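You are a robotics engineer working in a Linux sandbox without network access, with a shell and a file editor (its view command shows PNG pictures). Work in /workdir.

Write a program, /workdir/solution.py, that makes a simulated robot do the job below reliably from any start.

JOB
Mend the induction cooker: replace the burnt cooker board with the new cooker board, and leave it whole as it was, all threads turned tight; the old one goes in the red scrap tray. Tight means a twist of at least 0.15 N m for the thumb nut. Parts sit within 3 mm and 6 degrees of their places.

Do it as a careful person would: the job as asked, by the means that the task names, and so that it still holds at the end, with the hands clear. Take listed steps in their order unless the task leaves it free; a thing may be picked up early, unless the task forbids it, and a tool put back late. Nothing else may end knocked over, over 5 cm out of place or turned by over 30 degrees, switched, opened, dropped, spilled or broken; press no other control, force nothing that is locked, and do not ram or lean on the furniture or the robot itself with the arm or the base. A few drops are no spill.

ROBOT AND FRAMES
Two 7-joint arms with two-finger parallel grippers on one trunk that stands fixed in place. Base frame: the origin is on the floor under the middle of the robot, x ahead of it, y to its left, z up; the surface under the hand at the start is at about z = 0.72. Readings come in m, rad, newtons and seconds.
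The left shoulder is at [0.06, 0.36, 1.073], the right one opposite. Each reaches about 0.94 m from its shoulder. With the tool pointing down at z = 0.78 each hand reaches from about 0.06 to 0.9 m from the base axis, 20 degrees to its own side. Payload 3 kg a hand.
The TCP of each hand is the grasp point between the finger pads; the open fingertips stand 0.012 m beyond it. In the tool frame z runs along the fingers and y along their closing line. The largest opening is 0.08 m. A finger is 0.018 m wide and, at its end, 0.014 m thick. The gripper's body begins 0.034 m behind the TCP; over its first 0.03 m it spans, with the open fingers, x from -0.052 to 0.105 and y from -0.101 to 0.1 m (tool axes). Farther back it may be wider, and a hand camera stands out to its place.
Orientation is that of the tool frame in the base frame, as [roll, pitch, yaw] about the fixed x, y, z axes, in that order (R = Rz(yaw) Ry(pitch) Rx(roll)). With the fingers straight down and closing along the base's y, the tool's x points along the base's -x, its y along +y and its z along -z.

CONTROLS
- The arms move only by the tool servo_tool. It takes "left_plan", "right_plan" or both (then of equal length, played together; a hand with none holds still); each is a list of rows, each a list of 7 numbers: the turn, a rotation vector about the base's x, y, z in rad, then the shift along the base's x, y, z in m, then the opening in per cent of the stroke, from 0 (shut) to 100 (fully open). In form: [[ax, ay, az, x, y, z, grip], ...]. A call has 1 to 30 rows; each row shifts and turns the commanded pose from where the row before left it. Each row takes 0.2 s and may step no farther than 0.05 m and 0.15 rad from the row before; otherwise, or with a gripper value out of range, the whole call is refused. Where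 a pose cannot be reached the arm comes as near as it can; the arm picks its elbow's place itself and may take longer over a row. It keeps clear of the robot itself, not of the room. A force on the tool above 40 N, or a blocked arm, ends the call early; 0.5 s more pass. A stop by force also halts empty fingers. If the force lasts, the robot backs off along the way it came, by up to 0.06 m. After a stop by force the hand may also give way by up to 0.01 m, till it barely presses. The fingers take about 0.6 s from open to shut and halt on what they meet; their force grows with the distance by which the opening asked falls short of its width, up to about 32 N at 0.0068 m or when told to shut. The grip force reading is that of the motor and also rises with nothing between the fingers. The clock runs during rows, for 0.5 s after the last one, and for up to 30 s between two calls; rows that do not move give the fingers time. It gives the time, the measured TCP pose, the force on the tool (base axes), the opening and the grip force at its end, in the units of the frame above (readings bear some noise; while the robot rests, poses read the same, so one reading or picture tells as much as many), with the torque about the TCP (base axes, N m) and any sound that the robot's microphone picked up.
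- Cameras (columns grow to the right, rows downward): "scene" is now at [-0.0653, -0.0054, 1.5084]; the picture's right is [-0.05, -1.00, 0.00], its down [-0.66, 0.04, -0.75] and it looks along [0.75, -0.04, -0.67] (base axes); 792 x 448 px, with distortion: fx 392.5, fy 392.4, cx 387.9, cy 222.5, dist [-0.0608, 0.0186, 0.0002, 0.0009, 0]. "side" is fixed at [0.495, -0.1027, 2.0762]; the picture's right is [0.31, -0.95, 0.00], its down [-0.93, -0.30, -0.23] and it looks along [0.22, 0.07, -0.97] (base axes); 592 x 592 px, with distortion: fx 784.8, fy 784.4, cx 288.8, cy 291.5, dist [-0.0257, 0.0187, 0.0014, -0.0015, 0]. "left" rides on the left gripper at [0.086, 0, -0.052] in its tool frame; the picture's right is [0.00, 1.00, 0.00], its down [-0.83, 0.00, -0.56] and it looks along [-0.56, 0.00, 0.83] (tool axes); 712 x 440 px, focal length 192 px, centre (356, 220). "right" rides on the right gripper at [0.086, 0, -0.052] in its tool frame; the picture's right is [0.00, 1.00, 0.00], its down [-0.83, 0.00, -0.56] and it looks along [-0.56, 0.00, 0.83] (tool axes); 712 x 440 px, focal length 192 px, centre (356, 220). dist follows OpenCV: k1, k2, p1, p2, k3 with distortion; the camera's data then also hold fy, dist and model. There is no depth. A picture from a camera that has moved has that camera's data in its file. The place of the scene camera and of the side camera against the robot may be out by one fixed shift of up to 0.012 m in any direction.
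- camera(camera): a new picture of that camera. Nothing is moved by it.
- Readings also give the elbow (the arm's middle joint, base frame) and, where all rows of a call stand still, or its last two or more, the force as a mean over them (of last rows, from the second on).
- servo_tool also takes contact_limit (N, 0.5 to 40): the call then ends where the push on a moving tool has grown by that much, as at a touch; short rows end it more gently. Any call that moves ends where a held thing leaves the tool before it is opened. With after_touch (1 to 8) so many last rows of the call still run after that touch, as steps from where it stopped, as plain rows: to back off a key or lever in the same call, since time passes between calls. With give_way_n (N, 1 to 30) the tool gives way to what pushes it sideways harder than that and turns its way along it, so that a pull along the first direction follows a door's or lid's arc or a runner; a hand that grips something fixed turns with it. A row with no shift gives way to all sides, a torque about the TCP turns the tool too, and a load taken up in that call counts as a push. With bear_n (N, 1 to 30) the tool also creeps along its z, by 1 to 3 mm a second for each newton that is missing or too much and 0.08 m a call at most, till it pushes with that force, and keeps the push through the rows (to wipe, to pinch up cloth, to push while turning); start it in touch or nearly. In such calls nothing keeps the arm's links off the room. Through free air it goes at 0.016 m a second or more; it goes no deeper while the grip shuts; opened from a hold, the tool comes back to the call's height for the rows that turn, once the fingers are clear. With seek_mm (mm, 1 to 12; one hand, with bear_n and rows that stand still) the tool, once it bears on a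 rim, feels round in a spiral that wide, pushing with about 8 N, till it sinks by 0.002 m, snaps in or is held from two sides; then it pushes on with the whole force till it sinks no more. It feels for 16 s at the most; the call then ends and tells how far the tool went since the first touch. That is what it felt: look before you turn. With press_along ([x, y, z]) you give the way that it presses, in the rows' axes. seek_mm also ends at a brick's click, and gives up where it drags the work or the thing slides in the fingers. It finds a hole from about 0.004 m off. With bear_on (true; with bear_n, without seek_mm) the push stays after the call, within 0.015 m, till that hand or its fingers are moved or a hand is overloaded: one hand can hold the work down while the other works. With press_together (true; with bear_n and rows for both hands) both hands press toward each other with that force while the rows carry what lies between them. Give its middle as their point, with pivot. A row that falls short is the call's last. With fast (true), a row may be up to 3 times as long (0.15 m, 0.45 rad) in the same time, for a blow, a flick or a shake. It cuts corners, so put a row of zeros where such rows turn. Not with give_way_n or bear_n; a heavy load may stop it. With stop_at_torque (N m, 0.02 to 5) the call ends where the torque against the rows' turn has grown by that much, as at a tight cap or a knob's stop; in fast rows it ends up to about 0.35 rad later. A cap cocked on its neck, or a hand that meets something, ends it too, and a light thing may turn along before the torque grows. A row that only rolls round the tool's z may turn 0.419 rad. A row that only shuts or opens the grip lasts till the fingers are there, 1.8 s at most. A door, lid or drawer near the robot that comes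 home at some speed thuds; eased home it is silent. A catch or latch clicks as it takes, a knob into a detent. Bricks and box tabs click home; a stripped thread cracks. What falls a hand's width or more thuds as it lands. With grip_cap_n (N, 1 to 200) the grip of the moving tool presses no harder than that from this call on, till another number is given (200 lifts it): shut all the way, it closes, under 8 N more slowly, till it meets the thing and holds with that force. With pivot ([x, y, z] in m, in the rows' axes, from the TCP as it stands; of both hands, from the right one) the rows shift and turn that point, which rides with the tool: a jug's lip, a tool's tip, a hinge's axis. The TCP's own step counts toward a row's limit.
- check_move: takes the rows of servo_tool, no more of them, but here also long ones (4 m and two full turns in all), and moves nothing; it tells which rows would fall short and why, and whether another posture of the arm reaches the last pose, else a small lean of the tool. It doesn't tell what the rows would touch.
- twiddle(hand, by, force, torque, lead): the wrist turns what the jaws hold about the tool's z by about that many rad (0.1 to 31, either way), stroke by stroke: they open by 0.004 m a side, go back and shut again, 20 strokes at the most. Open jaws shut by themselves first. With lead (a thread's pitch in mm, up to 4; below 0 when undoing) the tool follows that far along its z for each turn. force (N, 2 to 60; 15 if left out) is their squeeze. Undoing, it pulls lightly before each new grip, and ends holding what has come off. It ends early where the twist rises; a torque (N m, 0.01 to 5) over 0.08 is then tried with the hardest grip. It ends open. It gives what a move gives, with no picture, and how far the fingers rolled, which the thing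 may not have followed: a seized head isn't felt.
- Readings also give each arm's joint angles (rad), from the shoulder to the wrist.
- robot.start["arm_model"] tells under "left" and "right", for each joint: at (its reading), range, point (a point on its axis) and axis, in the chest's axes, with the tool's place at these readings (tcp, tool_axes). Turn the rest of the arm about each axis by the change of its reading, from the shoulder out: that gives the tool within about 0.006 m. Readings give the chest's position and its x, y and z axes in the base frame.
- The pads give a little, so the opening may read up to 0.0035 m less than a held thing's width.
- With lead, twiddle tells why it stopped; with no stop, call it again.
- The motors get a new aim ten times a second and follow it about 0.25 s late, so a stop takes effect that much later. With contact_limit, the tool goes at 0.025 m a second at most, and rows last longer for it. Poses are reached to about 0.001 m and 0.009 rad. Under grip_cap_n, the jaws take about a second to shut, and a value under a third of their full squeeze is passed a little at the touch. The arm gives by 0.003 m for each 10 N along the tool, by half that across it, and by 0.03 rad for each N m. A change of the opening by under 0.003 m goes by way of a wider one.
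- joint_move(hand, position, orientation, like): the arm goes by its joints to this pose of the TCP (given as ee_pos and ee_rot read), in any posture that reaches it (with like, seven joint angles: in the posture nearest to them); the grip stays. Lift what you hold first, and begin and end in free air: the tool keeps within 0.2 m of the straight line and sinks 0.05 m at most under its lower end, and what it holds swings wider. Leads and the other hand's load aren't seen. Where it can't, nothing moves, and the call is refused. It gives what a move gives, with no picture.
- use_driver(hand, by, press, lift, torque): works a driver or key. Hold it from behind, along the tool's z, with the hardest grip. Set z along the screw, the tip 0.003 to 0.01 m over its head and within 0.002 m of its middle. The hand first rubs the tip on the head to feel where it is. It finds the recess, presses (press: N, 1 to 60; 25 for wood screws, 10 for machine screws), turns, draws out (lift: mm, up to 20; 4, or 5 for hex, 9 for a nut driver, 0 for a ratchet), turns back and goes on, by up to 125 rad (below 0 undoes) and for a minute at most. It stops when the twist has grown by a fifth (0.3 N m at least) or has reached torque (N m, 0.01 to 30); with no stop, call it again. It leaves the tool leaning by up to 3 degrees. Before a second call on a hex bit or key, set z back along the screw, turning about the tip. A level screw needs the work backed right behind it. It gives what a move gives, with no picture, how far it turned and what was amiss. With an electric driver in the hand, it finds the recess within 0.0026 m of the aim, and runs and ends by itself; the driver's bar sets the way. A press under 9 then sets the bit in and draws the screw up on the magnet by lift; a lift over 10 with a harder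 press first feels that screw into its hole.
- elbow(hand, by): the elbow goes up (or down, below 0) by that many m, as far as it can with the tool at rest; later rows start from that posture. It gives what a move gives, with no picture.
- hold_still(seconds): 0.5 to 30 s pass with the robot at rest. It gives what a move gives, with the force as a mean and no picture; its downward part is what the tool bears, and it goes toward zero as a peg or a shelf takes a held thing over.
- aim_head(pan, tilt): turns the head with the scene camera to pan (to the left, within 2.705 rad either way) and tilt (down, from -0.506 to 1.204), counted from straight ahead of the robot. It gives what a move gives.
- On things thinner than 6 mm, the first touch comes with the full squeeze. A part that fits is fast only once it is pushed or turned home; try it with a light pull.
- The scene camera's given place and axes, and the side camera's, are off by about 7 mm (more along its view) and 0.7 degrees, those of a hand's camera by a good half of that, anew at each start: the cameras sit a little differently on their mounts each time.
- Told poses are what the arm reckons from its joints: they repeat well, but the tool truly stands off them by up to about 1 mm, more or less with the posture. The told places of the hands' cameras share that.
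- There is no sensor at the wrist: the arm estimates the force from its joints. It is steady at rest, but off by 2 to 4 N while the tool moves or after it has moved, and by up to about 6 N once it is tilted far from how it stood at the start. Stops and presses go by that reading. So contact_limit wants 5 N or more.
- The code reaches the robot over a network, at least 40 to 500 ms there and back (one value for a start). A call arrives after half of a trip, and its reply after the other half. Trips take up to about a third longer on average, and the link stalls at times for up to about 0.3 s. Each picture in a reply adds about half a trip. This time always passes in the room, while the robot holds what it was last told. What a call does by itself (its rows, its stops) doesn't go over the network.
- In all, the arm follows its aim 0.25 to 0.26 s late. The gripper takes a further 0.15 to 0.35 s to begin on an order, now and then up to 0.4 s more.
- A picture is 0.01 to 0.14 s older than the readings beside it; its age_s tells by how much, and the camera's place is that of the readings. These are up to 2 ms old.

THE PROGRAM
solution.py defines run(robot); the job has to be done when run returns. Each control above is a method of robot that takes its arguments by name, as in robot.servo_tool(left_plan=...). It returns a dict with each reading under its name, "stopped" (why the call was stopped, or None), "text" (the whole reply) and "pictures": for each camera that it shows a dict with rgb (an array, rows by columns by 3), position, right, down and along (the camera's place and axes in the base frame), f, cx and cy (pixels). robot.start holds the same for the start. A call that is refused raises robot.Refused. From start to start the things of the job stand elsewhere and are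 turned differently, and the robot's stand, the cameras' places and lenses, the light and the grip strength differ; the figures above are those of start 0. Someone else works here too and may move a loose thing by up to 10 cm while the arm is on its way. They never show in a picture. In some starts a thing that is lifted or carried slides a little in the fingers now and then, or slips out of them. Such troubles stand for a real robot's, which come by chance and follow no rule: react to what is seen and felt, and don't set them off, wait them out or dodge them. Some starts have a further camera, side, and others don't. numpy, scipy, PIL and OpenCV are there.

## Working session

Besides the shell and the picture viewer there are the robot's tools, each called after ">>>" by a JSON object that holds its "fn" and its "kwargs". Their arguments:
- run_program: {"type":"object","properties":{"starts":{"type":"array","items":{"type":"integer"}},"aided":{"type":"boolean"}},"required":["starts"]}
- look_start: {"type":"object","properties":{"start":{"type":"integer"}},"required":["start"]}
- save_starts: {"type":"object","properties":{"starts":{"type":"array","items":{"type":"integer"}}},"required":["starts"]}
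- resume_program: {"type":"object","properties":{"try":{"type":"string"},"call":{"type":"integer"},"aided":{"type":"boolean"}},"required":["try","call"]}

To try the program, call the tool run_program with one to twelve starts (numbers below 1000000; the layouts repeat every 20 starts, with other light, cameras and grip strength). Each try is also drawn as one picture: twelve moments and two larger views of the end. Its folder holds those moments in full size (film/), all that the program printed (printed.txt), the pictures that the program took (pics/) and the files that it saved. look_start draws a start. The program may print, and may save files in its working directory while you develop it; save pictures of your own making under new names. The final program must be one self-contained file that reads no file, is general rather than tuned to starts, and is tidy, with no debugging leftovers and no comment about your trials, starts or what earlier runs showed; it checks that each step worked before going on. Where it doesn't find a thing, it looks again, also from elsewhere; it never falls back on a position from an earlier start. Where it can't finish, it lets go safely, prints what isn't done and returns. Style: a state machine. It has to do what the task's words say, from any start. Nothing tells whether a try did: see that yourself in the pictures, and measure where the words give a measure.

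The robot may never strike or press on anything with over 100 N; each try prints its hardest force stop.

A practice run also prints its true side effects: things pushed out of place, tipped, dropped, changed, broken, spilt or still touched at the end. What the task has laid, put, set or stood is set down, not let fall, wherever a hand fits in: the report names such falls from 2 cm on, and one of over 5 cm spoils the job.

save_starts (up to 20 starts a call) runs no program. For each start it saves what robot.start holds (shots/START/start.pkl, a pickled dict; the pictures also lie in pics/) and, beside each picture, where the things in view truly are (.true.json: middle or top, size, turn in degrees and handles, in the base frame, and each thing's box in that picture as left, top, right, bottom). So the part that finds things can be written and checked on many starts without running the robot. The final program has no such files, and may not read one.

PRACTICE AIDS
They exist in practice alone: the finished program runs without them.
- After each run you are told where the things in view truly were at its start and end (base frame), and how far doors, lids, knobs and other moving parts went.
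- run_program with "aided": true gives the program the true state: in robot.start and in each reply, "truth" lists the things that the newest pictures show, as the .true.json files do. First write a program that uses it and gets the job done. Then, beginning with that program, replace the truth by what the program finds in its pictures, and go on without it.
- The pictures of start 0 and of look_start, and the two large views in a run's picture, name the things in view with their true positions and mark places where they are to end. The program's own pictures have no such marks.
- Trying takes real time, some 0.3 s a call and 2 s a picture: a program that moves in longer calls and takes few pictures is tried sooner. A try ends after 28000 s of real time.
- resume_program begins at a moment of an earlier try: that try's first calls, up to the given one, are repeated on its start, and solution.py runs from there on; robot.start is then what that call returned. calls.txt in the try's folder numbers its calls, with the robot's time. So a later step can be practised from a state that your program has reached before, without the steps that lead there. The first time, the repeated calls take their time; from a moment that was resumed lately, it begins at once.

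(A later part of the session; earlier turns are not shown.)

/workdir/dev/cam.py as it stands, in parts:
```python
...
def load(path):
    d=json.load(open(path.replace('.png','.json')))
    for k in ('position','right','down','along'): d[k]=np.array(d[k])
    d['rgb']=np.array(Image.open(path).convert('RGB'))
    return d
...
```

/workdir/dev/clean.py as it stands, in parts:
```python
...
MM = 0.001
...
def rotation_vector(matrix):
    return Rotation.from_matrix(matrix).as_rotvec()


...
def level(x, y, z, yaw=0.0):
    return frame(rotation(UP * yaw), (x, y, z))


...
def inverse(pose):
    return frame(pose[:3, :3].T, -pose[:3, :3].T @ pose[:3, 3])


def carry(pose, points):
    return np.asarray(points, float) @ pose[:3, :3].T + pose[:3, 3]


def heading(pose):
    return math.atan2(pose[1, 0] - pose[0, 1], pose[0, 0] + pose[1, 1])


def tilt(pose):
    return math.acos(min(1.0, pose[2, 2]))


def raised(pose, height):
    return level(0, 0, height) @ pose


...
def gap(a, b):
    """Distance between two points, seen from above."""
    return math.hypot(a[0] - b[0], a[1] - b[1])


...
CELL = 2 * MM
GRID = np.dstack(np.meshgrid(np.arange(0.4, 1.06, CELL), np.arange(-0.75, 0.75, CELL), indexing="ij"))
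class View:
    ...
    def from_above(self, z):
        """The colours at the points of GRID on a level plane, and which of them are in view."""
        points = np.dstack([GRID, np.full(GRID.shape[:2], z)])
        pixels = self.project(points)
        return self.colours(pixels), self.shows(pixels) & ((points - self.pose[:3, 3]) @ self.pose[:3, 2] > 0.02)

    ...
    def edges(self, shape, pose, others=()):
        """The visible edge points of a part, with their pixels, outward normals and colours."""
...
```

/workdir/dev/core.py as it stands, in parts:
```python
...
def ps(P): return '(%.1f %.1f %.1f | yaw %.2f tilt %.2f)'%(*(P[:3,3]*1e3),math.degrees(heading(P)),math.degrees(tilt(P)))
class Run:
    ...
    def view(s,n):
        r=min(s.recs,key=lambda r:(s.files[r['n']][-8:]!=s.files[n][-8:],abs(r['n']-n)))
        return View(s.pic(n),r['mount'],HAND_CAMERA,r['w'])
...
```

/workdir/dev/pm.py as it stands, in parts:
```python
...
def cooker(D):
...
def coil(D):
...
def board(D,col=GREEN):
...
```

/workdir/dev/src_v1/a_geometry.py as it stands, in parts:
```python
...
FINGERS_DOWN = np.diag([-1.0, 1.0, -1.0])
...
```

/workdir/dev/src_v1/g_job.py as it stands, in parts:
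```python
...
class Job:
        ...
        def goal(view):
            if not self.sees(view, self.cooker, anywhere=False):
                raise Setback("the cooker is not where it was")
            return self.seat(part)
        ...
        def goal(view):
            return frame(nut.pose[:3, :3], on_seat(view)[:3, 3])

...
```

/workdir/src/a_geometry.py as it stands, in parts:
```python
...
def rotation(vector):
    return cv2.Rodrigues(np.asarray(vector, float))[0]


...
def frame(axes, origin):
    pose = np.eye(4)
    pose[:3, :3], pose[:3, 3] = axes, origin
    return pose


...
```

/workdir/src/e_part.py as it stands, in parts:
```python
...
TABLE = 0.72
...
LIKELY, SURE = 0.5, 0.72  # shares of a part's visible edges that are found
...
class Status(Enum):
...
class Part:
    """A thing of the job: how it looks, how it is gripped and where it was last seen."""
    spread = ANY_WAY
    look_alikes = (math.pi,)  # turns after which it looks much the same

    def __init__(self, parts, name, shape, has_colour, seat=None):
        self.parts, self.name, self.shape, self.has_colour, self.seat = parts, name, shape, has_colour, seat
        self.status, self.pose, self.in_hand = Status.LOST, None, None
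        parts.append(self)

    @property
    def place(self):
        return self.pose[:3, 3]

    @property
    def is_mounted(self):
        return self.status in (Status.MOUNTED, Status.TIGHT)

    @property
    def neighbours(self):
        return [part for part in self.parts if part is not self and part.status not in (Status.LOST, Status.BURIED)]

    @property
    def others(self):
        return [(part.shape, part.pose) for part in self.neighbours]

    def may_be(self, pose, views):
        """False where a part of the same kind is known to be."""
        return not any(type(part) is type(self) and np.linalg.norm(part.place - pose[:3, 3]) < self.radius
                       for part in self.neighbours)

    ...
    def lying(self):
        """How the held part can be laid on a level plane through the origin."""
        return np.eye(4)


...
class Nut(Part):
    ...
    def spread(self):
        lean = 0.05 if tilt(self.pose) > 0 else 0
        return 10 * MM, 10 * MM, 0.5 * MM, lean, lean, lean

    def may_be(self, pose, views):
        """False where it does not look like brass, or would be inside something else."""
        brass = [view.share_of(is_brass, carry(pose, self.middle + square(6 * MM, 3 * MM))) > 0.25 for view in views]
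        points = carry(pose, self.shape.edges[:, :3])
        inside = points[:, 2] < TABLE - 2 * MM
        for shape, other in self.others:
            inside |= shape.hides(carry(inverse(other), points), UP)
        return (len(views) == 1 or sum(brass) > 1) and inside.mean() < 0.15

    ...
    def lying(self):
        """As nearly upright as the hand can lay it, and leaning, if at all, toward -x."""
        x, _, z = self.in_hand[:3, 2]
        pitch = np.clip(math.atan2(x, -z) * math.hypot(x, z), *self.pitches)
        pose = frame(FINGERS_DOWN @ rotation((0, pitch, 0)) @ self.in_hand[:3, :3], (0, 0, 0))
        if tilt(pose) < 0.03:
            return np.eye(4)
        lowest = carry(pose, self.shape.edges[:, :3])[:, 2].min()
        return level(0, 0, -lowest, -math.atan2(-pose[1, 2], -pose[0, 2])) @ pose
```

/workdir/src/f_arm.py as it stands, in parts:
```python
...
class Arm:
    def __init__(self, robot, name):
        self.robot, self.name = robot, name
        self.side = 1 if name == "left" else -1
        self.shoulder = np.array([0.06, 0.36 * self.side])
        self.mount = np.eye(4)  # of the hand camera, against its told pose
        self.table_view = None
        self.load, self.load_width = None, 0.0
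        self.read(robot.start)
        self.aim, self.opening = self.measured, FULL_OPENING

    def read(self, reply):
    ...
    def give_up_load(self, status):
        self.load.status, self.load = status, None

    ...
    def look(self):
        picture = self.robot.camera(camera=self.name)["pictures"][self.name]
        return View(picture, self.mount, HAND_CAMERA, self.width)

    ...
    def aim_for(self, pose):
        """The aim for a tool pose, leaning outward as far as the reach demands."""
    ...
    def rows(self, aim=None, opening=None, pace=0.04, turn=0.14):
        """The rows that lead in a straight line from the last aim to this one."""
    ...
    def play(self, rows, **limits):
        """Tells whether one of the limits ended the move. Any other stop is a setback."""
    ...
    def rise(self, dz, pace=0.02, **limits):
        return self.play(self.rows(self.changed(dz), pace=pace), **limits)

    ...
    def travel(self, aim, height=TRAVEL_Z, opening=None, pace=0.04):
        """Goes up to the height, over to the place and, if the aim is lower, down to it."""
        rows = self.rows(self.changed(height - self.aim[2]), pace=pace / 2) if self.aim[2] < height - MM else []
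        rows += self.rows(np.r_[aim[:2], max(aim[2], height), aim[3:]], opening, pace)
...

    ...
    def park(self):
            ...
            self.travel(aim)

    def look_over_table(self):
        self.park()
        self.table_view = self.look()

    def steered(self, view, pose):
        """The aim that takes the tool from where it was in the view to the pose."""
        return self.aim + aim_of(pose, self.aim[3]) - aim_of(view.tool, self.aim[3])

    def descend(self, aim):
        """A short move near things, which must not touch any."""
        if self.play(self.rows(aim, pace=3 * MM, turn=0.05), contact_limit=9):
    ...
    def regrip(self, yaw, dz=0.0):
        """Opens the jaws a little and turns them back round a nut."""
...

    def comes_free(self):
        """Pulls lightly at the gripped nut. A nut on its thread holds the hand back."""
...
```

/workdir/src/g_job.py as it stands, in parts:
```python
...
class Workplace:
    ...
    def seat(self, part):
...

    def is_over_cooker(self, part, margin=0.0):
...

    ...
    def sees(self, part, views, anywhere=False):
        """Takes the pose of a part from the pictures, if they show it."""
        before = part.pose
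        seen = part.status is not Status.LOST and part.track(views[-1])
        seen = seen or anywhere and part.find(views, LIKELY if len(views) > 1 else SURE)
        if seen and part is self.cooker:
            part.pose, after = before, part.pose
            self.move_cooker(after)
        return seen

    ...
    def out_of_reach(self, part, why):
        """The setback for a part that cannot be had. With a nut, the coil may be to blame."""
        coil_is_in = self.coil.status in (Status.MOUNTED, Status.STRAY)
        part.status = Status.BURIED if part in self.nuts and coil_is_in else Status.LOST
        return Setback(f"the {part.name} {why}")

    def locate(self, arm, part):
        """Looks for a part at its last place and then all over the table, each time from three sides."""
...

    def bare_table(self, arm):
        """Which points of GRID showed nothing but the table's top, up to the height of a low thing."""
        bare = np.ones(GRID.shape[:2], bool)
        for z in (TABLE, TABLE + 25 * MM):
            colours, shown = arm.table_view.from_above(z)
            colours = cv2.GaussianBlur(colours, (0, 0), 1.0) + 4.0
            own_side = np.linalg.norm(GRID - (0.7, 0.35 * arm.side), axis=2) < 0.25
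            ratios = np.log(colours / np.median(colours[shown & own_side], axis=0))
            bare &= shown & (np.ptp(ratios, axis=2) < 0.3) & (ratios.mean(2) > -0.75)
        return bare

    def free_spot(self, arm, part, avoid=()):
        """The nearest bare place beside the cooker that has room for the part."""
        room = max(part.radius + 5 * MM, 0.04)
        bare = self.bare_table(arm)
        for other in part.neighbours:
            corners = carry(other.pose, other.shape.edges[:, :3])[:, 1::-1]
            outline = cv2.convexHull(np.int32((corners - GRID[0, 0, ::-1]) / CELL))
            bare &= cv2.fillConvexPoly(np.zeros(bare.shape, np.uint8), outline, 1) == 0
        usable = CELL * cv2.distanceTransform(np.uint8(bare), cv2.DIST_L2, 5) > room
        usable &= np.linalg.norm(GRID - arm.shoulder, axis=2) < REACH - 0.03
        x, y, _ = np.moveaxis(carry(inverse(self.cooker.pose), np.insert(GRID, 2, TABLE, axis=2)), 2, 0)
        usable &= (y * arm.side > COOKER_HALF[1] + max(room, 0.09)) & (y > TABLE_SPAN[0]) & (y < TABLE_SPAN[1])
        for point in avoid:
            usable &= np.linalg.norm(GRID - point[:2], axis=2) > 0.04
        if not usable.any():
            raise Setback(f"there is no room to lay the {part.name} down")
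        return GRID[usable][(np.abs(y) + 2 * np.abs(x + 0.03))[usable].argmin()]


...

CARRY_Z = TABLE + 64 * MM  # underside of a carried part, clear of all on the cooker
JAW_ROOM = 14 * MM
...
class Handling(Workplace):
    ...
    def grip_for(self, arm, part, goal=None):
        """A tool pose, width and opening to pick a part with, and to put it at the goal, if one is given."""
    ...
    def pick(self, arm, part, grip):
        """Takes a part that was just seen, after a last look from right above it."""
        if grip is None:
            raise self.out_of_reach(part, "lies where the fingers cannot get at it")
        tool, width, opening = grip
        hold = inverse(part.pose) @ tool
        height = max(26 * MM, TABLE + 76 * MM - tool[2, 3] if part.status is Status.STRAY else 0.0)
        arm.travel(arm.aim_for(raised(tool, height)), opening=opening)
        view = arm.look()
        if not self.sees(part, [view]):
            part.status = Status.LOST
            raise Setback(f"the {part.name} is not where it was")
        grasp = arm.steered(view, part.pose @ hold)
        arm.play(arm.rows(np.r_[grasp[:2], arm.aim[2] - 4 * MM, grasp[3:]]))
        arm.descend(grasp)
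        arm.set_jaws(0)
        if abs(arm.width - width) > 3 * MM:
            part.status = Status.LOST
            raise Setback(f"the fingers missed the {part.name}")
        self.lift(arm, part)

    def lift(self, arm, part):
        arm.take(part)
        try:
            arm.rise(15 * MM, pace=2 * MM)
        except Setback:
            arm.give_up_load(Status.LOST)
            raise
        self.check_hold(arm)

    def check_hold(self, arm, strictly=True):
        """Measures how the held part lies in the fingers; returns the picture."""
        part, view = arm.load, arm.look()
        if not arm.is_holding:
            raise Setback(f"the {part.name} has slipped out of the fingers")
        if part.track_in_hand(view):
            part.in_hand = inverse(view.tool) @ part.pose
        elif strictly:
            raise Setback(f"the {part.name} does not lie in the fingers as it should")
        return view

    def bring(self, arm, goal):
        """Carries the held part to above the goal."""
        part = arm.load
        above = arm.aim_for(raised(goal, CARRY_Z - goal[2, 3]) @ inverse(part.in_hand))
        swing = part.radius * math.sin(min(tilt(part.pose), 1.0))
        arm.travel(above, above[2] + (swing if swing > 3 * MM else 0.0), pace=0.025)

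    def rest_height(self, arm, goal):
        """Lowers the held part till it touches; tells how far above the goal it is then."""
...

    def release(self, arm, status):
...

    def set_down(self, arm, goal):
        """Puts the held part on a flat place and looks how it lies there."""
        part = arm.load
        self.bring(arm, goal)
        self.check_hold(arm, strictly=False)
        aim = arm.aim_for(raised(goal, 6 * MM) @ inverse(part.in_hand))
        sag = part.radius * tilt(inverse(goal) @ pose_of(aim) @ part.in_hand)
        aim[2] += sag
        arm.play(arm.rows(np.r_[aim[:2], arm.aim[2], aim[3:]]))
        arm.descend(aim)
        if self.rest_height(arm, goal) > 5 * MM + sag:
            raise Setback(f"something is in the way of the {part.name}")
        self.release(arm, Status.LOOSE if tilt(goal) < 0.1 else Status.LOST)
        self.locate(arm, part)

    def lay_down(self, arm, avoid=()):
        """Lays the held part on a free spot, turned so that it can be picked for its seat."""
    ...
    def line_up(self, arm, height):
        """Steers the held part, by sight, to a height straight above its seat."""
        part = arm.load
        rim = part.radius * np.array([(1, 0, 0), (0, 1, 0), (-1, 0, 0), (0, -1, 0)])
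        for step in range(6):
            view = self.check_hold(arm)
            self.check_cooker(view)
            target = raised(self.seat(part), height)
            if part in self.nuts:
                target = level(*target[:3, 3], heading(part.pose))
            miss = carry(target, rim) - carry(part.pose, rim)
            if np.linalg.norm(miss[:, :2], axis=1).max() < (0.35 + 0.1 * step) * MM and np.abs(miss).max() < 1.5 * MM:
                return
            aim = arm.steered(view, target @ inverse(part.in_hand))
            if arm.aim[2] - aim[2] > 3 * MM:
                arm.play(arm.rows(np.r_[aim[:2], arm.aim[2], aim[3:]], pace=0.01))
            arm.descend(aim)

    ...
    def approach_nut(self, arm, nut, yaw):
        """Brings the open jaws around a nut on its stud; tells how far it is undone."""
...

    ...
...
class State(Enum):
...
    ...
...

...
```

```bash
        arm.travel(grasp + np.r_[UP * 20 * MM, 0, 0, 0], opening=18 * MM)
        arm.descend(grasp)
        arm.set_jaws(0)
        if not 1 * MM < arm.width < 6 * MM:
            raise Setback("the fingers missed the cooker's wall")
        along, lift = np.r_[self.cooker.pose[:3, 0], 0, 0, 0], np.r_[UP * 3 * MM, 0, 0, 0]
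        start, overshoot = arm.pose[:3, 3], math.copysign(2 * MM, distance)
        with suppress(Setback):  # the caller measures how far it went
            arm.play(arm.rows(grasp + lift, pace=MM) + arm.rows(grasp + lift + (distance + overshoot) * along, pace=4 * MM)
                     + arm.rows(grasp + distance * along, pace=MM))
        self.move_cooker(level(*(arm.pose[:3, 3] - start)[:2], 0) @ self.cooker.pose)
        arm.set_jaws(18 * MM)
        arm.rise(20 * MM, pace=5 * MM)

    def centre_on(self, arm, nut, height=0.0):
        """Looks at a nut on its stud, centres the open jaws on it and tells how far it is undone."""
        view = arm.look()
        self.check_cooker(view)
        seat = self.seat(nut)
        nut.pose = raised(seat, np.clip(nut.place[2] - seat[2, 3], 0, 7 * MM))
        nut.accept(nut.best_fit([view], [nut.pose, seat, raised(seat, 3 * MM), raised(seat, 6 * MM)], ALONG_AXIS))
        grasp = np.r_[nut.place + UP * (nut.grip_height + height), arm.aim[3], 0, 0]
        arm.descend(np.r_[arm.steered(view, pose_of(grasp))[:3], grasp[3:]])
        return nut.place[2] - seat[2, 3]

    def approach_nut(self, arm, nut, yaw):
        """Brings the open jaws around a nut on its stud; tells how far it is undone."""
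        self.locate(arm, self.cooker)
        arm.travel(np.r_[nut.place + UP * (nut.grip_height + 18 * MM), yaw, 0, 0], opening=nut.width + 9 * MM)
        self.centre_on(arm, nut, 18 * MM)
        arm.descend(arm.changed(-18 * MM))
        return self.centre_on(arm, nut)

    def stroke(self, arm, nut, advance, yaw, **limits):
        """Grips a nut and turns it to the yaw along its thread; tells whether it resisted."""
        resisted = arm.play(arm.rows(opening=0) + arm.rows(arm.changed(advance, yaw), turn=0.3 if limits else 0.41), **limits)
        nut.pose = raised(nut.pose, advance)
        if arm.width < 0.6 * nut.width:
            nut.status = Status.LOST
            raise Setback(f"the {nut.name} is not on its stud")
        return resisted

    def screw_off(self, arm, nut):
        start, end = arm.stroke_yaws(nut.place)
        undone = self.approach_nut(arm, nut, start)
        nut.status = Status.MOUNTED
        for count in range(1, 20):
            self.stroke(arm, nut, ADVANCE, end)
            undone += ADVANCE
            if undone > 3 * MM and arm.comes_free():
                nut.pose = level(*arm.pose[:3, 3] - UP * nut.grip_height, end)
                return self.lift(arm, nut)
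            arm.regrip(start)
            if count % 3 == 0:
                undone = self.centre_on(arm, nut)
        raise Setback(f"the {nut.name} does not come off")

    def start_thread(self, arm, nut):
        """Sets the held nut on its stud and turns it till the thread has taken."""
        place = self.seat(nut)[:3, 3]
        end, start = arm.stroke_yaws(place)
        self.bring(arm, level(*place, start + heading(nut.pose) - arm.measured[3]))
        for _ in range(4):
            self.line_up(arm, 11 * MM)
            self.rest_height(arm, self.seat(nut))
            arm.play(arm.rows(arm.changed(-ADVANCE, end), turn=0.3), stop_at_torque=0.3)
            if not arm.comes_free():
                arm.give_up_load(Status.MOUNTED)
                nut.pose = raised(self.seat(nut), 5.5 * MM)
                return arm.regrip(start)
            arm.play(arm.rows(arm.changed(3 * MM)) + arm.rows(arm.changed(0.0, start), turn=0.3))
        raise Setback(f"the {nut.name} does not take on its thread")

    def screw_down(self, arm, nut):
        """Turns a nut till it is felt to be tight, if it can be; tells how far it is undone then."""
        end, start = arm.stroke_yaws(nut.place)
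        if gap(arm.aim, nut.place) > 3 * MM or abs(arm.aim[3] - start) > 0.1 or arm.aim[2] > CARRY_Z + 8 * MM:
            self.approach_nut(arm, nut, start)
        lowest = self.seat(nut)[2, 3] + nut.grip_height
        undone, resisted, trials = 0.0, False, 0
        for count in range(16):
            if count % 3 == 0 or resisted or undone < 0.5 * MM:
                undone = self.centre_on(arm, nut)
            z = arm.measured[2]
            if undone < (1.0 * MM if resisted or trials else 0.25 * MM):
                if arm.felt_twist() > TIGHT:
                    nut.status = Status.TIGHT
                trials += 1
            elif resisted:
                trials += 1
            if nut.status is Status.TIGHT or trials > 4:
                break
            resisted = self.stroke(arm, nut, -ADVANCE, end, stop_at_torque=0.25)
            undone -= ADVANCE
            arm.regrip(start, max(z - ADVANCE, lowest) - arm.measured[2])
        arm.set_jaws(nut.width + JAW_ROOM)
        arm.rise(30 * MM, pace=6 * MM)
        return undone

    def let_go(self, arm):
        """Leaves a hand empty and clear: what it still holds is laid down."""
        tried = []
        while arm.load:
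            arm.play(arm.rows())
            if arm.is_holding and len(tried) < 3:
                tried.append(arm.load.place)
                with suppress(Setback):
                    self.lay_down(arm, tried)
            elif arm.is_holding:
                self.rest_height(arm, level(0, 0, TABLE))
                self.release(arm, Status.LOST)
            else:
                arm.give_up_load(Status.LOST)
        if arm.aim[2] < TRAVEL_Z - MM:
            arm.set_jaws(max(arm.opening, arm.width + 8 * MM))
            arm.rise(TRAVEL_Z - arm.aim[2], pace=0.01)


# --------------------------------------------------------------------- job

VISITS = 8  # to one state for one part


class State(Enum):
    SURVEY = "survey the {}"
    FIND = "find the {}"
    DRAW_NEAR = "draw the {} within reach"
    RETRIEVE = "take the fallen {} out of the cooker"
    UNSCREW = "unscrew the {}"
    LIFT_OUT = "lift out the {}"
    SCRAP = "put the {} in the tray"
    SEAT = "put the {} in its seat"
    SCREW_ON = "set the {} on its thread"
    TIGHTEN = "turn the {} tight"
    PUT_BACK = "slide the {} back to its place"


class Job(Handling):
    """The state machine. After each state, the next is the first step that is still open."""

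    def __init__(self, robot):
        super().__init__(robot)
        self.troubles = Setback, robot.Refused
        self.visits = Counter()
        self.drawn = 0.0  # how far the robot has pulled the cooker from its place

    def too_far(self):
        """By how much the board's seat is beyond the reach of one of the arms."""
        x, y, _ = self.seat(self.board)[:3, 3]
        return x - min(arm.shoulder[0] + math.sqrt((REACH - 6 * MM) ** 2 - (y - arm.shoulder[1]) ** 2) for arm in self.arms)

    def open_steps(self):
        """The states that are still to go through, each with its part, in their order."""
        def having(parts, *statuses):
            return [part for part in parts if part.status in statuses]

        surveyed = self.cooker.pose is not None
        to_open = not self.board.is_mounted or having(self.nuts, Status.BURIED)
        to_tighten = [nut for nut in self.nuts[::-1] if to_open or nut.status is not Status.TIGHT]
        steps = [(State.FIND, part) for part in having(self.parts, Status.LOST)] if surveyed else [(State.SURVEY, self.cooker)]
        if surveyed and to_tighten and self.too_far() > 8 * MM:
            steps.append((State.DRAW_NEAR, self.cooker))
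        steps += [(State.RETRIEVE, nut) for nut in having(self.nuts, Status.STRAY)]
        if to_open:
            steps += [(State.UNSCREW, nut) for nut in self.nuts if nut.is_mounted]
            steps += [(State.LIFT_OUT, coil) for coil in having([self.coil], Status.MOUNTED, Status.STRAY)]
        if self.burnt.status is not Status.SCRAPPED:
            steps.append((State.SCRAP, self.burnt))
        if not self.board.is_mounted:
            steps.append((State.SEAT, self.board))
        if to_open or not self.coil.is_mounted:
            steps.append((State.SEAT, self.coil))
        for nut in to_tighten:
            steps += [(State.SCREW_ON, nut)] * (not nut.is_mounted) + [(State.TIGHTEN, nut)]
        if abs(self.drawn) > 6 * MM:
            steps.append((State.PUT_BACK, self.cooker))
        return steps

    def next_step(self):
        """A nut that does not get tight is passed over. Any other dead end leaves only the tidying up."""
        blocked = False
        for state, part in self.open_steps():
            if self.visits[state, part] >= VISITS:
                blocked |= state is not State.TIGHTEN
            elif not blocked or state is State.PUT_BACK:
                return state, part
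        return None

    def survey(self, cooker):
        for arm in self.arms:
            arm.park()
        pose = self.first_sight()
        for arm in self.arms:
            pose = self.calibrate(arm, pose)
            arm.look_over_table()
        cooker.pose, cooker.status = pose, Status.LOOSE
        for part in (self.burnt, self.coil, *self.nuts):
            part.pose, part.status = self.seat(part), Status.MOUNTED

    def find(self, part):
        self.locate(self.arms[1] if part.pose is None else self.arm_for(part.place), part)

    def slide(self, distance):
        """Slides the cooker by distance(), as seen afresh, and notes how far it really went."""
        arm = self.arm_for(self.cooker.place)
        self.locate(arm, self.cooker)
        before = self.cooker.pose
        self.slide_cooker(arm, distance())
        self.locate(arm, self.cooker)
        self.drawn -= carry(inverse(before), self.cooker.place)[0]

    def draw_near(self, _):
        self.slide(lambda: -self.too_far())

    def retrieve(self, nut):
        self.lay_aside(self.arm_for(nut.place), nut)

    def unscrew(self, nut):
        arm = self.arm_for(nut.place)
        arm.look_over_table()
        self.free_spot(arm, nut)
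        self.screw_off(arm, nut)
        self.lay_down(arm)

    def lift_out(self, coil):
        arms = sorted(self.arms, key=lambda arm: gap(self.tray.place, arm.shoulder))
        self.lay_aside(self.engage(arms[self.visits[State.LIFT_OUT, coil] // 4 % 2]), coil)
        for nut in self.nuts:
            if nut.status is Status.BURIED:
                nut.status = Status.LOST

    def in_tray(self, arm):
        """The pose for the burnt board: along the tray, in its middle or a little nearer."""
        middle = self.tray.place[:2]
        nearer = arm.within_reach(middle) - middle
        nearer *= min(1.0, 15 * MM / (np.linalg.norm(nearer) + 1e-9))
        goals = [level(*(middle + nearer), TABLE + 4 * MM, heading(self.tray.pose) + turn) for turn in (0, math.pi)]
        return min(goals, key=lambda goal: arm.strain(goal @ inverse(arm.load.in_hand)))

    def scrap(self, burnt):
        arm = self.arm_for(self.tray.place)
        self.locate(arm, self.tray)
        self.locate(arm, burnt)
        self.pick(arm, burnt, self.grip_for(arm, burnt))
        self.bring(arm, self.in_tray(arm))
        if not self.sees(self.tray, [self.check_hold(arm, strictly=False)]):
            self.locate(arm, self.tray)
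        self.set_down(arm, self.in_tray(arm))
        self.locate(arm, self.tray)
        burnt.status = self.status_by_place(burnt)

    def seat_part(self, part):
        arm = self.fetch(part)
        if arm:
            self.insert(arm, part.entry)

    def screw_on(self, nut):
        arm = self.fetch(nut)
        if arm:
            self.start_thread(arm, nut)

    def tighten(self, nut):
        undone = self.screw_down(self.arm_for(nut.place), nut)
        if nut.status is not Status.TIGHT:
            if undone > 1.0 * MM:
                self.unscrew(nut)
            raise Setback(f"the {nut.name} does not get tight")

    def put_back(self, _):
        self.slide(lambda: self.drawn)

    def clear_hands(self):
        for arm in self.arms:
            with suppress(*self.troubles):
                self.let_go(arm)

    def run(self):
        actions = {State.SURVEY: self.survey, State.FIND: self.find, State.DRAW_NEAR: self.draw_near,
                   State.RETRIEVE: self.retrieve, State.UNSCREW: self.unscrew, State.LIFT_OUT: self.lift_out,
                   State.SCRAP: self.scrap, State.SEAT: self.seat_part, State.SCREW_ON: self.screw_on,
                   State.TIGHTEN: self.tighten, State.PUT_BACK: self.put_back}
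        for state, part in iter(self.next_step, None):
            self.visits[state, part] += 1
            try:
                actions[state](part)
            except self.troubles as trouble:
                print(f"While trying to {state.value.format(part.name)}: {trouble}")
                self.clear_hands()
        self.clear_hands()
        for arm in self.arms:
            with suppress(*self.troubles):
                arm.park()
        undone = [state.value.format(part.name) for state, part in self.open_steps()]
        print("Not done: " + "; ".join(undone) if undone else "The cooker is mended.")


def run(robot):
    Job(robot).run()
E
python - <<'E'
s=open('/workdir/src/e_part.py').read()
s=s.replace('''    look_alikes = np.radians(range(60, 360, 60))
''','''    look_alikes = np.radians(range(60, 360, 60))
    entry = 17 * MM
''').replace('''    grip_turns = (math.pi / 2, -math.pi / 2)
''','''    grip_turns = (math.pi / 2, -math.pi / 2)
    entry = 14 * MM
''')
open('/workdir/src/e_part.py','w').write(s)
E
python - <<'E'
import pickle
s=pickle.load(open('/workdir/shots/0/start.pkl','rb'))
print([(j['range']) for j in s['arm_model']['right']['joints']] if 'joints' in s['arm_model']['right'] else s['arm_model']['right'])
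E
grep -n 'put_back' -A40 runs/013_start3/dbg.txt | cut -c1-250 | head -40
```

```text
{'at': [0.09093, 0.0562, 0.05952, 2.15304, -0.00419, 0.9327, 0.15324], 'range': [[-2.86234, 2.86234], [-1.72788, 1.72788], [-2.86234, 2.86234], [0.10472, 3.03687], [-2.86234, 2.86234], [-0.57596, 3.12414], [-3.64774, 2.07694]], 'point': [[0.06, -0.36, 0.0], [0.06, -0.36, 0.0], [0.0777, -0.3584, 0.3155], [0.1591, -0.346, 0.3109], [0.5125, -0.2919, 0.1483], [0.5125, -0.2919, 0.1483], [0.5995, -0.2785, 0.0412]], 'axis': [[0.0, 0.0, 1.0], [-0.0907, 0.9959, 0.0], [0.056, 0.0051, 0.9984], [-0.1498, 0.9887, 0.0033], [0.7937, 0.1223, -0.5959], [-0.1523, 0.9883, -0.0001], [-0.0003, -0.0001, -1.0]], 'slides': [False, False, False, False, False, False, False], 'tcp': [0.5995, -0.2786, -0.0588], 'tool_axes': [[-1.0, 0.0004, 0.0003], [0.0004, 1.0, -0.0001], [-0.0003, -0.0001, -1.0]]}
777: 989.4 #567 > put_back
778- 992.5 #568    . r 13 [675.2, 9.9, 840.1] F [0.2, -0.6, 0.2] Tz 0.05 w 0.0354
779- 992.5 #569   find cooker True (675.4 9.5 719.9 y0.81 t0.04) 0.92 true(675 9 720 y1 t0) 0.0s
780- 995.6 #570    . r 11 [542.3, 8.6, 774.6] F [0.2, 0.4, 1.6] Tz 0.11 w 0.0184
781- 997.5 #571    . r 7 [542.4, 8.2, 754.7] F [-1.2, 0.2, 2.1] Tz 0.03 w 0.0184
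782- 998.5 #572    . r 1 [542.4, 8.2, 754.7] F [-0.2, 0.6, 1.8] Tz 0.1 w 0.0028
783- 999.8 #573    . r 19 [547.5, 8.7, 754.4] F [-3.1, -0.2, 1.6] Tz -0.07 w 0.0028 stops so far: 1, the hardest at 40 N stopped in row 4 (right hand): the force on the tool passed its limit at 40 N (the readings are from after the stop); the command
784- 999.8 #573 !!! While trying to slide the cooker back to its place: stopped in row 4 (right hand): the force on the tool passed its limit at 40 N (the readings are from after the stop)
785- 999.8 #573 > let_go
786-1001.4 #574    . r 1 [547.5, 8.7, 754.4] F [0.4, -0.2, 1.4] Tz -0.11 w 0.0128 stops so far: 1, the hardest at 40 N
787-1003.3 #575    . r 7 [547.4, 8.9, 820.0] F [-0.3, -1.1, 1.1] Tz -0.19 w 0.0128 stops so far: 1, the hardest at 40 N
788:1003.3 #575 > put_back
789-1005.6 #576    . r 8 [675.4, 9.6, 839.5] F [-1.0, -0.2, 1.0] Tz 0.04 w 0.0128 stops so far: 1, the hardest at 40 N
790-1005.6 #577   find cooker True (680.5 9.9 720.0 y0.70 t0.07) 0.91 true(680 9 720 y1 t0) 0.0s
791-1008.4 #578    . r 11 [546.5, 8.2, 774.7] F [-1.9, -0.8, 2.9] Tz 0.0 w 0.0178 stops so far: 1, the hardest at 40 N
792-1010.4 #579    . r 7 [547.1, 8.3, 754.6] F [-1.0, 0.9, 3.5] Tz 0.08 w 0.0178 stops so far: 1, the hardest at 40 N
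793-1011.5 #580    . r 1 [547.4, 8.3, 754.8] F [0.2, 1.5, 2.5] Tz 0.07 w 0.0028 stops so far: 1, the hardest at 40 N
794-1015.7 #581    . r 18 [610.9, 8.3, 754.7] F [0.6, 1.4, 1.2] Tz 0.09 w 0.0028 stops so far: 1, the hardest at 40 N
795-1017.1 #582    . r 1 [611.0, 8.3, 754.7] F [-1.9, 0.4, 1.4] Tz -0.02 w 0.0178 stops so far: 1, the hardest at 40 N
796-1020.8 #583    . r 12 [742.8, 9.9, 840.3] F [-1.4, 0.1, 1.0] Tz 0.08 w 0.0178 stops so far: 1, the hardest at 40 N
797-1020.8 #584   find cooker True (743.6 9.6 719.7 y0.76 t0.05) 0.94 true(744 9 720 y1 t0) 0.1s
798:1020.8 #584 < put_back State.DONE 
799-1020.8 #584 > let_go
800-1024.2 #585    . r 12 [521.1, -382.0, 960.2] F [-1.0, 1.4, 1.2] Tz -0.04 w 0.0178 stops so far: 1, the hardest at 40 N
801-1024.2 #585 !!! The cooker is mended.
```

```bash
cd /workdir; cat > dev/sub.py <<'E'
def sub(f,*pairs):
    s=open('/workdir/src/'+f).read()
    for a,b in pairs:
        assert s.count(a)==1,(f,a,s.count(a)); s=s.replace(a,b)
    open('/workdir/src/'+f,'w').write(s)
E
python - <<'E'
exec(open('/workdir/dev/sub.py').read())
sub('e_part.py',
('''    @property
    def neighbours(self):
        return [part for part in self.parts if part is not self and part.status not in (Status.LOST, Status.BURIED)]
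''','''    @property
    def is_known(self):
        return self.status not in (Status.LOST, Status.BURIED)

    @property
    def neighbours(self):
        return [part for part in self.parts if part is not self and part.is_known]
'''),
('''    def may_be(self, pose, views):
        """False where a part''','''    def underside(self, pose):
        return carry(pose, self.shape.edges[:, :3])[:, 2].min()

    def footprint(self, margin=0.0):
        """Which points of GRID are under the part, or within the margin of it."""
        cells = (carry(self.pose, self.shape.edges[:, :3])[:, :2] - GRID[0, 0]) / CELL
        outline, mask = cv2.convexHull(np.int32(cells[:, ::-1])), np.zeros(GRID.shape[:2], np.uint8)
        cv2.fillConvexPoly(mask, outline, 1)
        return cv2.polylines(mask, [outline], True, 1, 1 + 2 * round(margin / CELL)) > 0

    def may_be(self, pose, views):
        """False where a part'''),
('''        lowest = carry(pose, self.shape.edges[:, :3])[:, 2].min()
        return level(0, 0, -lowest, ''','''        return level(0, 0, -self.underside(pose), '''),
('lean = 0.05 if tilt(self.pose) > 0 else 0','lean = 0.05 if tilt(self.pose) > 0.01 else 0'),
('inside.mean() < 0.15','inside.mean() < 0.2'))
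sub('f_arm.py',
('''        self.table_view = None
''','''        self.bare = None  # the points of GRID where it last saw nothing but the table's top
'''),
('''        self.park()
        self.table_view = self.look()
''','''        self.park()
        view, self.bare = self.look(), np.ones(GRID.shape[:2], bool)
        own_side = np.linalg.norm(GRID - (0.7, 0.35 * self.side), axis=2) < 0.25
        for z in (TABLE, TABLE + 25 * MM):
            colours, shown = view.from_above(z)
            colours = cv2.GaussianBlur(colours, (0, 0), 1.0) + 4.0
            ratios = np.log(colours / np.median(colours[shown & own_side], axis=0))
            self.bare &= shown & (np.ptp(ratios, axis=2) < 0.3) & (ratios.mean(2) > -0.75)
'''))
s=open('/workdir/src/g_job.py').read()
a=s.index('    def bare_table('); b=s.index('    def free_spot(')
open('/workdir/src/g_job.py','w').write(s[:a]+s[b:])
sub('g_job.py',
('''        bare = self.bare_table(arm)
        for other in part.neighbours:
            corners = carry(other.pose, other.shape.edges[:, :3])[:, 1::-1]
            outline = cv2.convexHull(np.int32((corners - GRID[0, 0, ::-1]) / CELL))
            bare &= cv2.fillConvexPoly(np.zeros(bare.shape, np.uint8), outline, 1) == 0
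''','''        bare = arm.bare & ~np.any([other.footprint() for other in part.neighbours], axis=0)
'''),
('seen = part.status is not Status.LOST and part.track','seen = part.is_known and part.track'),
('''        coil_is_in = self.coil.status in (Status.MOUNTED, Status.STRAY)
        part.status = Status.BURIED if part in self.nuts and coil_is_in else Status.LOST
''','''        buried = part in self.nuts and self.is_over_cooker(part, 0.03) and self.is_over_cooker(self.coil)
        part.status = Status.BURIED if buried else Status.LOST
'''),
('CARRY_Z = TABLE + 64 * MM','CARRY_Z = TABLE + 65 * MM'),
('''        arm.travel(arm.aim_for(raised(tool, height)), opening=opening)
''','''        arm.travel(arm.aim_for(tool @ level(0, 0, -height)), opening=opening)
'''),
('''        grasp = arm.steered(view, part.pose @ hold)
        arm.play(arm.rows(np.r_[grasp[:2], arm.aim[2] - 4 * MM, grasp[3:]]))
''','''        above, grasp = (arm.steered(view, part.pose @ hold @ level(0, 0, z)) for z in (4 * MM - height, 0))
        arm.play(arm.rows(above))
'''),
('''        try:
            arm.rise(15 * MM, pace=2 * MM)
        except Setback:
            arm.give_up_load(Status.LOST)
            raise
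''','''        arm.rise(15 * MM, pace=2 * MM)
'''),
('def check_hold(self, arm, strictly=True)','def check_hold(self, arm, strictly=False)'),
('''        above = arm.aim_for(raised(goal, CARRY_Z - goal[2, 3]) @ inverse(part.in_hand))
        swing = part.radius * math.sin(min(tilt(part.pose), 1.0))
        arm.travel(above, above[2] + (swing if swing > 3 * MM else 0.0), pace=0.025)
''','''        above = arm.aim_for(raised(goal, CARRY_Z - part.underside(goal)) @ inverse(part.in_hand))
        arm.travel(above, max(above[2], arm.aim[2] + CARRY_Z - part.underside(part.pose)), pace=0.025)
'''),
('''        self.check_hold(arm, strictly=False)
        aim =''','''        self.check_hold(arm)
        aim ='''),
('''        self.release(arm, Status.LOOSE if tilt(goal) < 0.1 else Status.LOST)
''','''        self.release(arm, Status.LOOSE if tilt(goal) < 0.1 else Status.LOST)
        part.pose = level(*part.place[:2], goal[2, 3], heading(part.pose))
'''),
('''        arm.look_over_table()
        self.free_spot(arm, part)
        self.locate(arm, part)
''','''        arm.look_over_table()
        if part.place[2] < TABLE + 3 * MM:
            arm.bare |= part.footprint(25 * MM)
        self.free_spot(arm, part)
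        self.locate(arm, part)
'''),
('            view = self.check_hold(arm)\n','            view = self.check_hold(arm, strictly=True)\n'),
('''                     + arm.rows(grasp + distance * along, pace=MM))''','''                     + arm.rows(grasp + distance * along, pace=MM), contact_limit=25)'''),
('''                arm.give_up_load(Status.MOUNTED)
                nut.pose = raised(self.seat(nut), 5.5 * MM)
                return arm.regrip(start)
''','''                self.release(arm, Status.MOUNTED)
                nut.pose = raised(self.seat(nut), 5.5 * MM)
                return
'''),
('''        if gap(arm.aim, nut.place) > 3 * MM or abs(arm.aim[3] - start) > 0.1 or arm.aim[2] > CARRY_Z + 8 * MM:
            self.approach_nut(arm, nut, start)
        lowest = self.seat(nut)[2, 3] + nut.grip_height
        undone, resisted, trials = 0.0, False, 0
        for count in range(16):
''','''        undone, resisted, trials = self.approach_nut(arm, nut, start), False, 0
        lowest = self.seat(nut)[2, 3] + nut.grip_height
        for count in range(1, 17):
'''),
('''            if arm.is_holding and len(tried) < 3:
                tried.append(arm.load.place)
                with suppress(Setback):
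                    self.lay_down(arm, tried)
            elif arm.is_holding:
                self.rest_height(arm, level(0, 0, TABLE))
                self.release(arm, Status.LOST)
            else:
                arm.give_up_load(Status.LOST)
''','''            if not arm.is_holding or not arm.comes_free():
                arm.give_up_load(Status.LOST)
            elif len(tried) < 3:
                tried.append(arm.load.place)
                with suppress(Setback):
                    self.lay_down(arm, tried)
            else:
                self.rest_height(arm, level(0, 0, TABLE))
                self.release(arm, Status.LOST)
'''),
('''        steps = [(State.FIND, part) for part in having(self.parts, Status.LOST)] if surveyed else [(State.SURVEY, self.cooker)]
''','''        lost = having(self.parts, Status.LOST, Status.BURIED if self.coil.status is Status.LOOSE else None)
        steps = [(State.FIND, part) for part in lost] if surveyed else [(State.SURVEY, self.cooker)]
'''),
('''        for nut in self.nuts:
            if nut.status is Status.BURIED:
                nut.status = Status.LOST
''',''),
('[self.check_hold(arm, strictly=False)]','[self.check_hold(arm)]'),
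('''        for arm in self.arms:
            with suppress(*self.troubles):
                self.let_go(arm)
''','''        for arm in self.arms * 3:
            with suppress(*self.troubles):
                self.let_go(arm)
'''))
E
cat > dev/dbg.py <<'E'


# ===== dev instrumentation =====
import pickle as _pk, time as _tm
_L={'t':0,'n':0,'truth':[],'views':[],'pic':None,'depth':0}
def _ps(P): return 'None' if P is None else '(%.1f %.1f %.1f y%.1f t%.1f)'%(*(P[:3,3]*1e3),math.degrees(heading(P)),math.degrees(tilt(P)))
_LOG=open('dbg.txt','w')
def _log(*a): _print('%6.1f #%d'%(_L['t'],_L['n']),*a,file=_LOG,flush=True)
class _R:
    def __init__(s,r): s.r=r; s.start=r.start; s.Refused=r.Refused
    def __getattr__(s,k):
        def f(**kw):
            r=getattr(s.r,k)(**kw); _L['n']+=1
            if 't' in r: _L['t']=r['t']
            if k=='camera': _L['truth']=r.get('truth',[]); _L['pic']=_L['n']
            else:
                h='left' if 'left_plan' in kw else 'right'
                ex=[l for l in r['text'].split('\n') if l and not l.startswith(('left','right','chest','head','t:','stops so far'))]
                _log('   .',h[0],len(kw.get(h+'_plan',[])),[round(x*1e3,1) for x in r[h+'_ee_pos']],'F',r[h+'_force'],'Tz',r[h+'_ft_torque'][2],'w',r[h+'_gripper_width'],*[e[:150] for e in ex])
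            return r
        return f
_TN={'cooker':'opened induction cooker','tray':'red scrap tray','coil':'heating coil','burnt board':'burnt cooker board','new board':'new cooker board'}
def _truth(part):
    c=[t for t in _L['truth'] if t['name']==_TN.get(part.name,'thumb nut')]
    if not c or part.pose is None: return ''
    t=min(c,key=lambda t:gap(t['centre'],part.place)); return 'true(%d %d %d y%d t%d)'%(t['centre'][0]*1e3+.5,math.floor(t['centre'][1]*1e3+.5),t['foot_top_z'][0]*1e3+.5,(t['yaw']+270)%360-180,t['tilt'])
_look=Arm.look
def _lk(self):
    v=_look(self); v.n=_L['pic']; return v
Arm.look=_lk
_bf=Part.best_fit
def _b(self,views,*a,**k):
    _L['vs']=views; return _bf(self,views,*a,**k)
Part.best_fit=_b
_acc=Part.accept
def _a(self,fit,least=LIKELY):
    g=self.pose; ok=_acc(self,fit,least); vs=_L.get('vs',[])
    _log('  see',self.name,ok,_ps(fit[0]),'%.2f/%.2f'%(fit[1],least),[v.n for v in vs],_truth(self))
    if vs: _L['views'].append(dict(n=vs[-1].n,ns=[v.n for v in vs],part=self.name,mount=inverse(vs[-1].told)@vs[-1].pose,w=vs[-1].opening,guess=g,pose=fit[0],ok=ok,share=fit[1],others=[(p.name,p.pose) for p in self.neighbours]))
    _L['vs']=[]
    return ok
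Part.accept=_a
def _fmt(r):
    if isinstance(r,np.ndarray) and r.shape==(4,4): return _ps(r)
    if isinstance(r,tuple): return ' '.join(_fmt(x) for x in r)
    if isinstance(r,(float,np.floating)): return '%.4f'%r
    return getattr(r,'name',None) or str(r)
def _wrap(cls,name):
    f=getattr(cls,name)
    def g(self,*a,**k):
        if name!='next_step': _log('>',name,*[x.name for x in a if hasattr(x,'name')])
        r=f(self,*a,**k)
        if name=='next_step': _log('=====',_fmt(r),'|',' '.join(p.status.name[:3] for p in self.parts),'drawn %.0f'%(self.drawn*1e3)); _pk.dump(_L['views'],open('views.pkl','wb'))
        elif r is not None and not isinstance(r,View): _log('<',name,_fmt(r))
        if name=='calibrate': M=a[0].mount; _log('  mount',(M[:3,3]*1e3).round(1),(rotation_vector(M[:3,:3])*1e3).round(1))
        return r
    setattr(cls,name,g)
for _n in 'next_step locate calibrate free_spot grip_for pick line_up rest_height set_down insert centre_on let_go slide_cooker lay_down'.split(): _wrap(Job,_n)
for _n in 'comes_free felt_twist'.split(): _wrap(Arm,_n)
_print=print
def print(*a,**k):
    _print(*a,'[t=%.0f #%d]'%(_L['t'],_L['n']),**k); _log('!!!',*a)
_HOOKS=[]
def run(robot):
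    j=Job(_R(robot))
    for h in _HOOKS: h(j)
    try: j.run()
    finally: _pk.dump(_L['views'],open('views.pkl','wb'))
E
dev/mk.sh; python -m pyflakes dev/clean.py 2>&1 | head
```

```text
1592 solution.py
python3.13: No module named pyflakes
```

```bash
cd /workdir; cat > dev/t.py <<'E'
exec(open('dev/nutdata.py').read())
import time
class FR:
    start=pickle.load(open('shots/0/start.pkl','rb')); Refused=KeyError
j=Job(FR()); R_,L_=j.arms
j.cooker.pose=level(.676,.008,TABLE); j.cooker.status=Status.LOOSE
for p in (j.burnt,j.coil,*j.nuts): p.pose,p.status=j.seat(p),Status.MOUNTED
j.tray.pose=level(.836,.288,TABLE,.1); j.tray.status=Status.LOOSE
j.board.pose=level(.811,-.274,TABLE+.01,.3); j.board.status=Status.LOOSE
print([(s.name,p.name) for s,p in j.open_steps()])
def show(tag,g):
    print(tag,None if g is None else (ps(g[0]@frame(FINGERS_DOWN,(0,0,0))),round(g[1]*1e3,1),round(g[2]*1e3,1)))
nut=j.nuts[0]; nut.status=Status.STRAY
for name,P in (('wall',frame(rotation((-math.pi/2,0,0)),(.700,-.1065,.7377))),('rimwall',frame(rotation((0,math.pi/2,0)),(.69,-.0985,.7377))),('upright',level(.69,-.097,.727)),('flip',frame(rotation((math.pi,0,0)),(.65,-.09,.742))),
  ('table side',frame(rotation((-math.pi/2,0,0)),(.62,-.2,.7311))),('table side2',frame(rotation((0,math.pi/2,0)),(.62,-.2,.7311))),('table flip',frame(rotation((math.pi,0,0)),(.62,-.2,.735))),('table lean',frame(rotation((0,-.92,0)),(.62,-.2,.7257)))):
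    nut.pose=P; t=time.time(); g=j.grip_for(R_,nut); show(name+' %.1fs'%(time.time()-t),g)
    if g: nut.in_hand=inverse(g[0])@nut.pose; Ly=nut.lying(); print('     lying',ps(Ly),Ly[:3,2].round(2),'tool',ps(Ly@inverse(nut.in_hand)@frame(FINGERS_DOWN,(0,0,0))))
for n,s in zip(j.nuts,((.62,-.2),(.62,-.25),(.62,.22))): n.pose=level(*s,TABLE); n.status=Status.LOOSE
show('nut',j.grip_for(R_,nut,j.seat(nut)))
show('coil',j.grip_for(L_,j.coil)); j.coil.pose=level(.62,.38,TABLE); j.coil.status=Status.LOOSE
show('burnt',j.grip_for(L_,j.burnt)); show('coil back',j.grip_for(L_,j.coil,j.seat(j.coil)))
for x,yaw in ((.811,.3),(.811,2.),(.811,3.1),(.88,1)):
    j.board.pose=level(x,-.274,TABLE+.01,yaw); show('board %s'%yaw,j.grip_for(R_,j.board,j.seat(j.board))); show('    any',j.grip_for(R_,j.board))
E
python dev/t.py
```

```text
[('UNSCREW', 'right thumb nut'), ('UNSCREW', 'front thumb nut'), ('UNSCREW', 'left thumb nut'), ('LIFT_OUT', 'coil'), ('SCRAP', 'burnt board'), ('SEAT', 'new board'), ('SEAT', 'coil'), ('TIGHTEN', 'left thumb nut'), ('TIGHTEN', 'front thumb nut'), ('TIGHTEN', 'right thumb nut')]
wall 0.0s ('(700.0 -97.5 744.2 | yaw 90.00 tilt 0.00)', 21.0, 35.0)
     lying (0.0 0.0 8.0 | yaw 90.00 tilt 66.00) [-0.91 -0.    0.41] tool (-5.6 -0.0 17.6 | yaw -180.00 tilt 24.00)
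rimwall 0.0s ('(699.0 -98.5 744.2 | yaw 90.00 tilt 0.00)', 14.5, 28.5)
     lying (0.0 0.0 11.2 | yaw 180.00 tilt 90.00) [-1.  0.  0.] tool (-9.0 -0.0 17.7 | yaw -90.00 tilt 0.00)
upright 0.1s ('(690.0 -97.0 743.5 | yaw 90.00 tilt 0.00)', 21.0, 35.0)
     lying (0.0 0.0 0.0 | yaw 0.00 tilt 0.00) [0. 0. 1.] tool (0.0 0.0 16.5 | yaw 90.00 tilt 0.00)
flip 0.1s ('(650.0 -92.6 737.9 | yaw 90.00 tilt 24.00)', 21.0, 35.0)
     lying (0.0 0.0 15.8 | yaw -90.00 tilt 111.00) [-0.93 -0.   -0.36] tool (-4.7 -0.0 16.8 | yaw -0.00 tilt 45.00)
table side 0.0s ('(620.0 -191.0 737.6 | yaw 90.00 tilt 0.00)', 21.0, 35.0)
     lying (0.0 0.0 8.0 | yaw 90.00 tilt 66.00) [-0.91  0.    0.41] tool (-5.6 0.0 17.6 | yaw 180.00 tilt 24.00)
table side2 0.0s ('(629.0 -200.0 737.6 | yaw 0.00 tilt 0.00)', 21.0, 35.0)
     lying (0.0 0.0 8.0 | yaw 180.00 tilt 66.00) [-0.91  0.    0.41] tool (-5.6 0.0 17.6 | yaw 180.00 tilt 24.00)
table flip 0.1s ('(620.0 -204.9 736.0 | yaw 90.00 tilt 24.00)', 21.0, 35.0)
     lying (0.0 0.0 15.8 | yaw -90.00 tilt 111.00) [-0.93 -0.   -0.36] tool (-0.9 0.0 20.7 | yaw 0.00 tilt 45.00)
table lean 0.0s ('(612.0 -200.0 738.3 | yaw 0.00 tilt 0.00)', 21.0, 35.0)
     lying (0.0 0.0 0.8 | yaw 0.00 tilt 7.71) [-0.13  0.    0.99] tool (3.3 0.0 15.3 | yaw 0.00 tilt 45.00)
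nut ('(620.0 -200.0 736.5 | yaw -0.00 tilt 0.00)', 21.0, 35.0)
coil ('(688.0 8.0 779.5 | yaw 0.00 tilt 0.00)', 25.5, 39.5)
burnt ('(746.0 8.0 750.0 | yaw -90.00 tilt 0.00)', 40.0, 54.0)
coil back ('(620.0 380.0 741.5 | yaw 0.00 tilt 0.00)', 25.5, 39.5)
board 0.3 ('(811.0 -274.0 750.0 | yaw 107.19 tilt 0.00)', 40.0, 54.0)
    any ('(811.0 -274.0 750.0 | yaw 107.19 tilt 0.00)', 40.0, 54.0)
board 2.0 None
    any ('(811.0 -274.0 750.0 | yaw 24.59 tilt 0.00)', 40.0, 54.0)
board 3.1 ('(811.0 -274.0 750.0 | yaw -92.38 tilt 0.00)', 40.0, 54.0)
    any ('(811.0 -274.0 750.0 | yaw 87.62 tilt 0.00)', 40.0, 54.0)
board 1 None
    any ('(880.0 -274.0 750.0 | yaw -32.70 tilt 9.59)', 40.0, 54.0)
```

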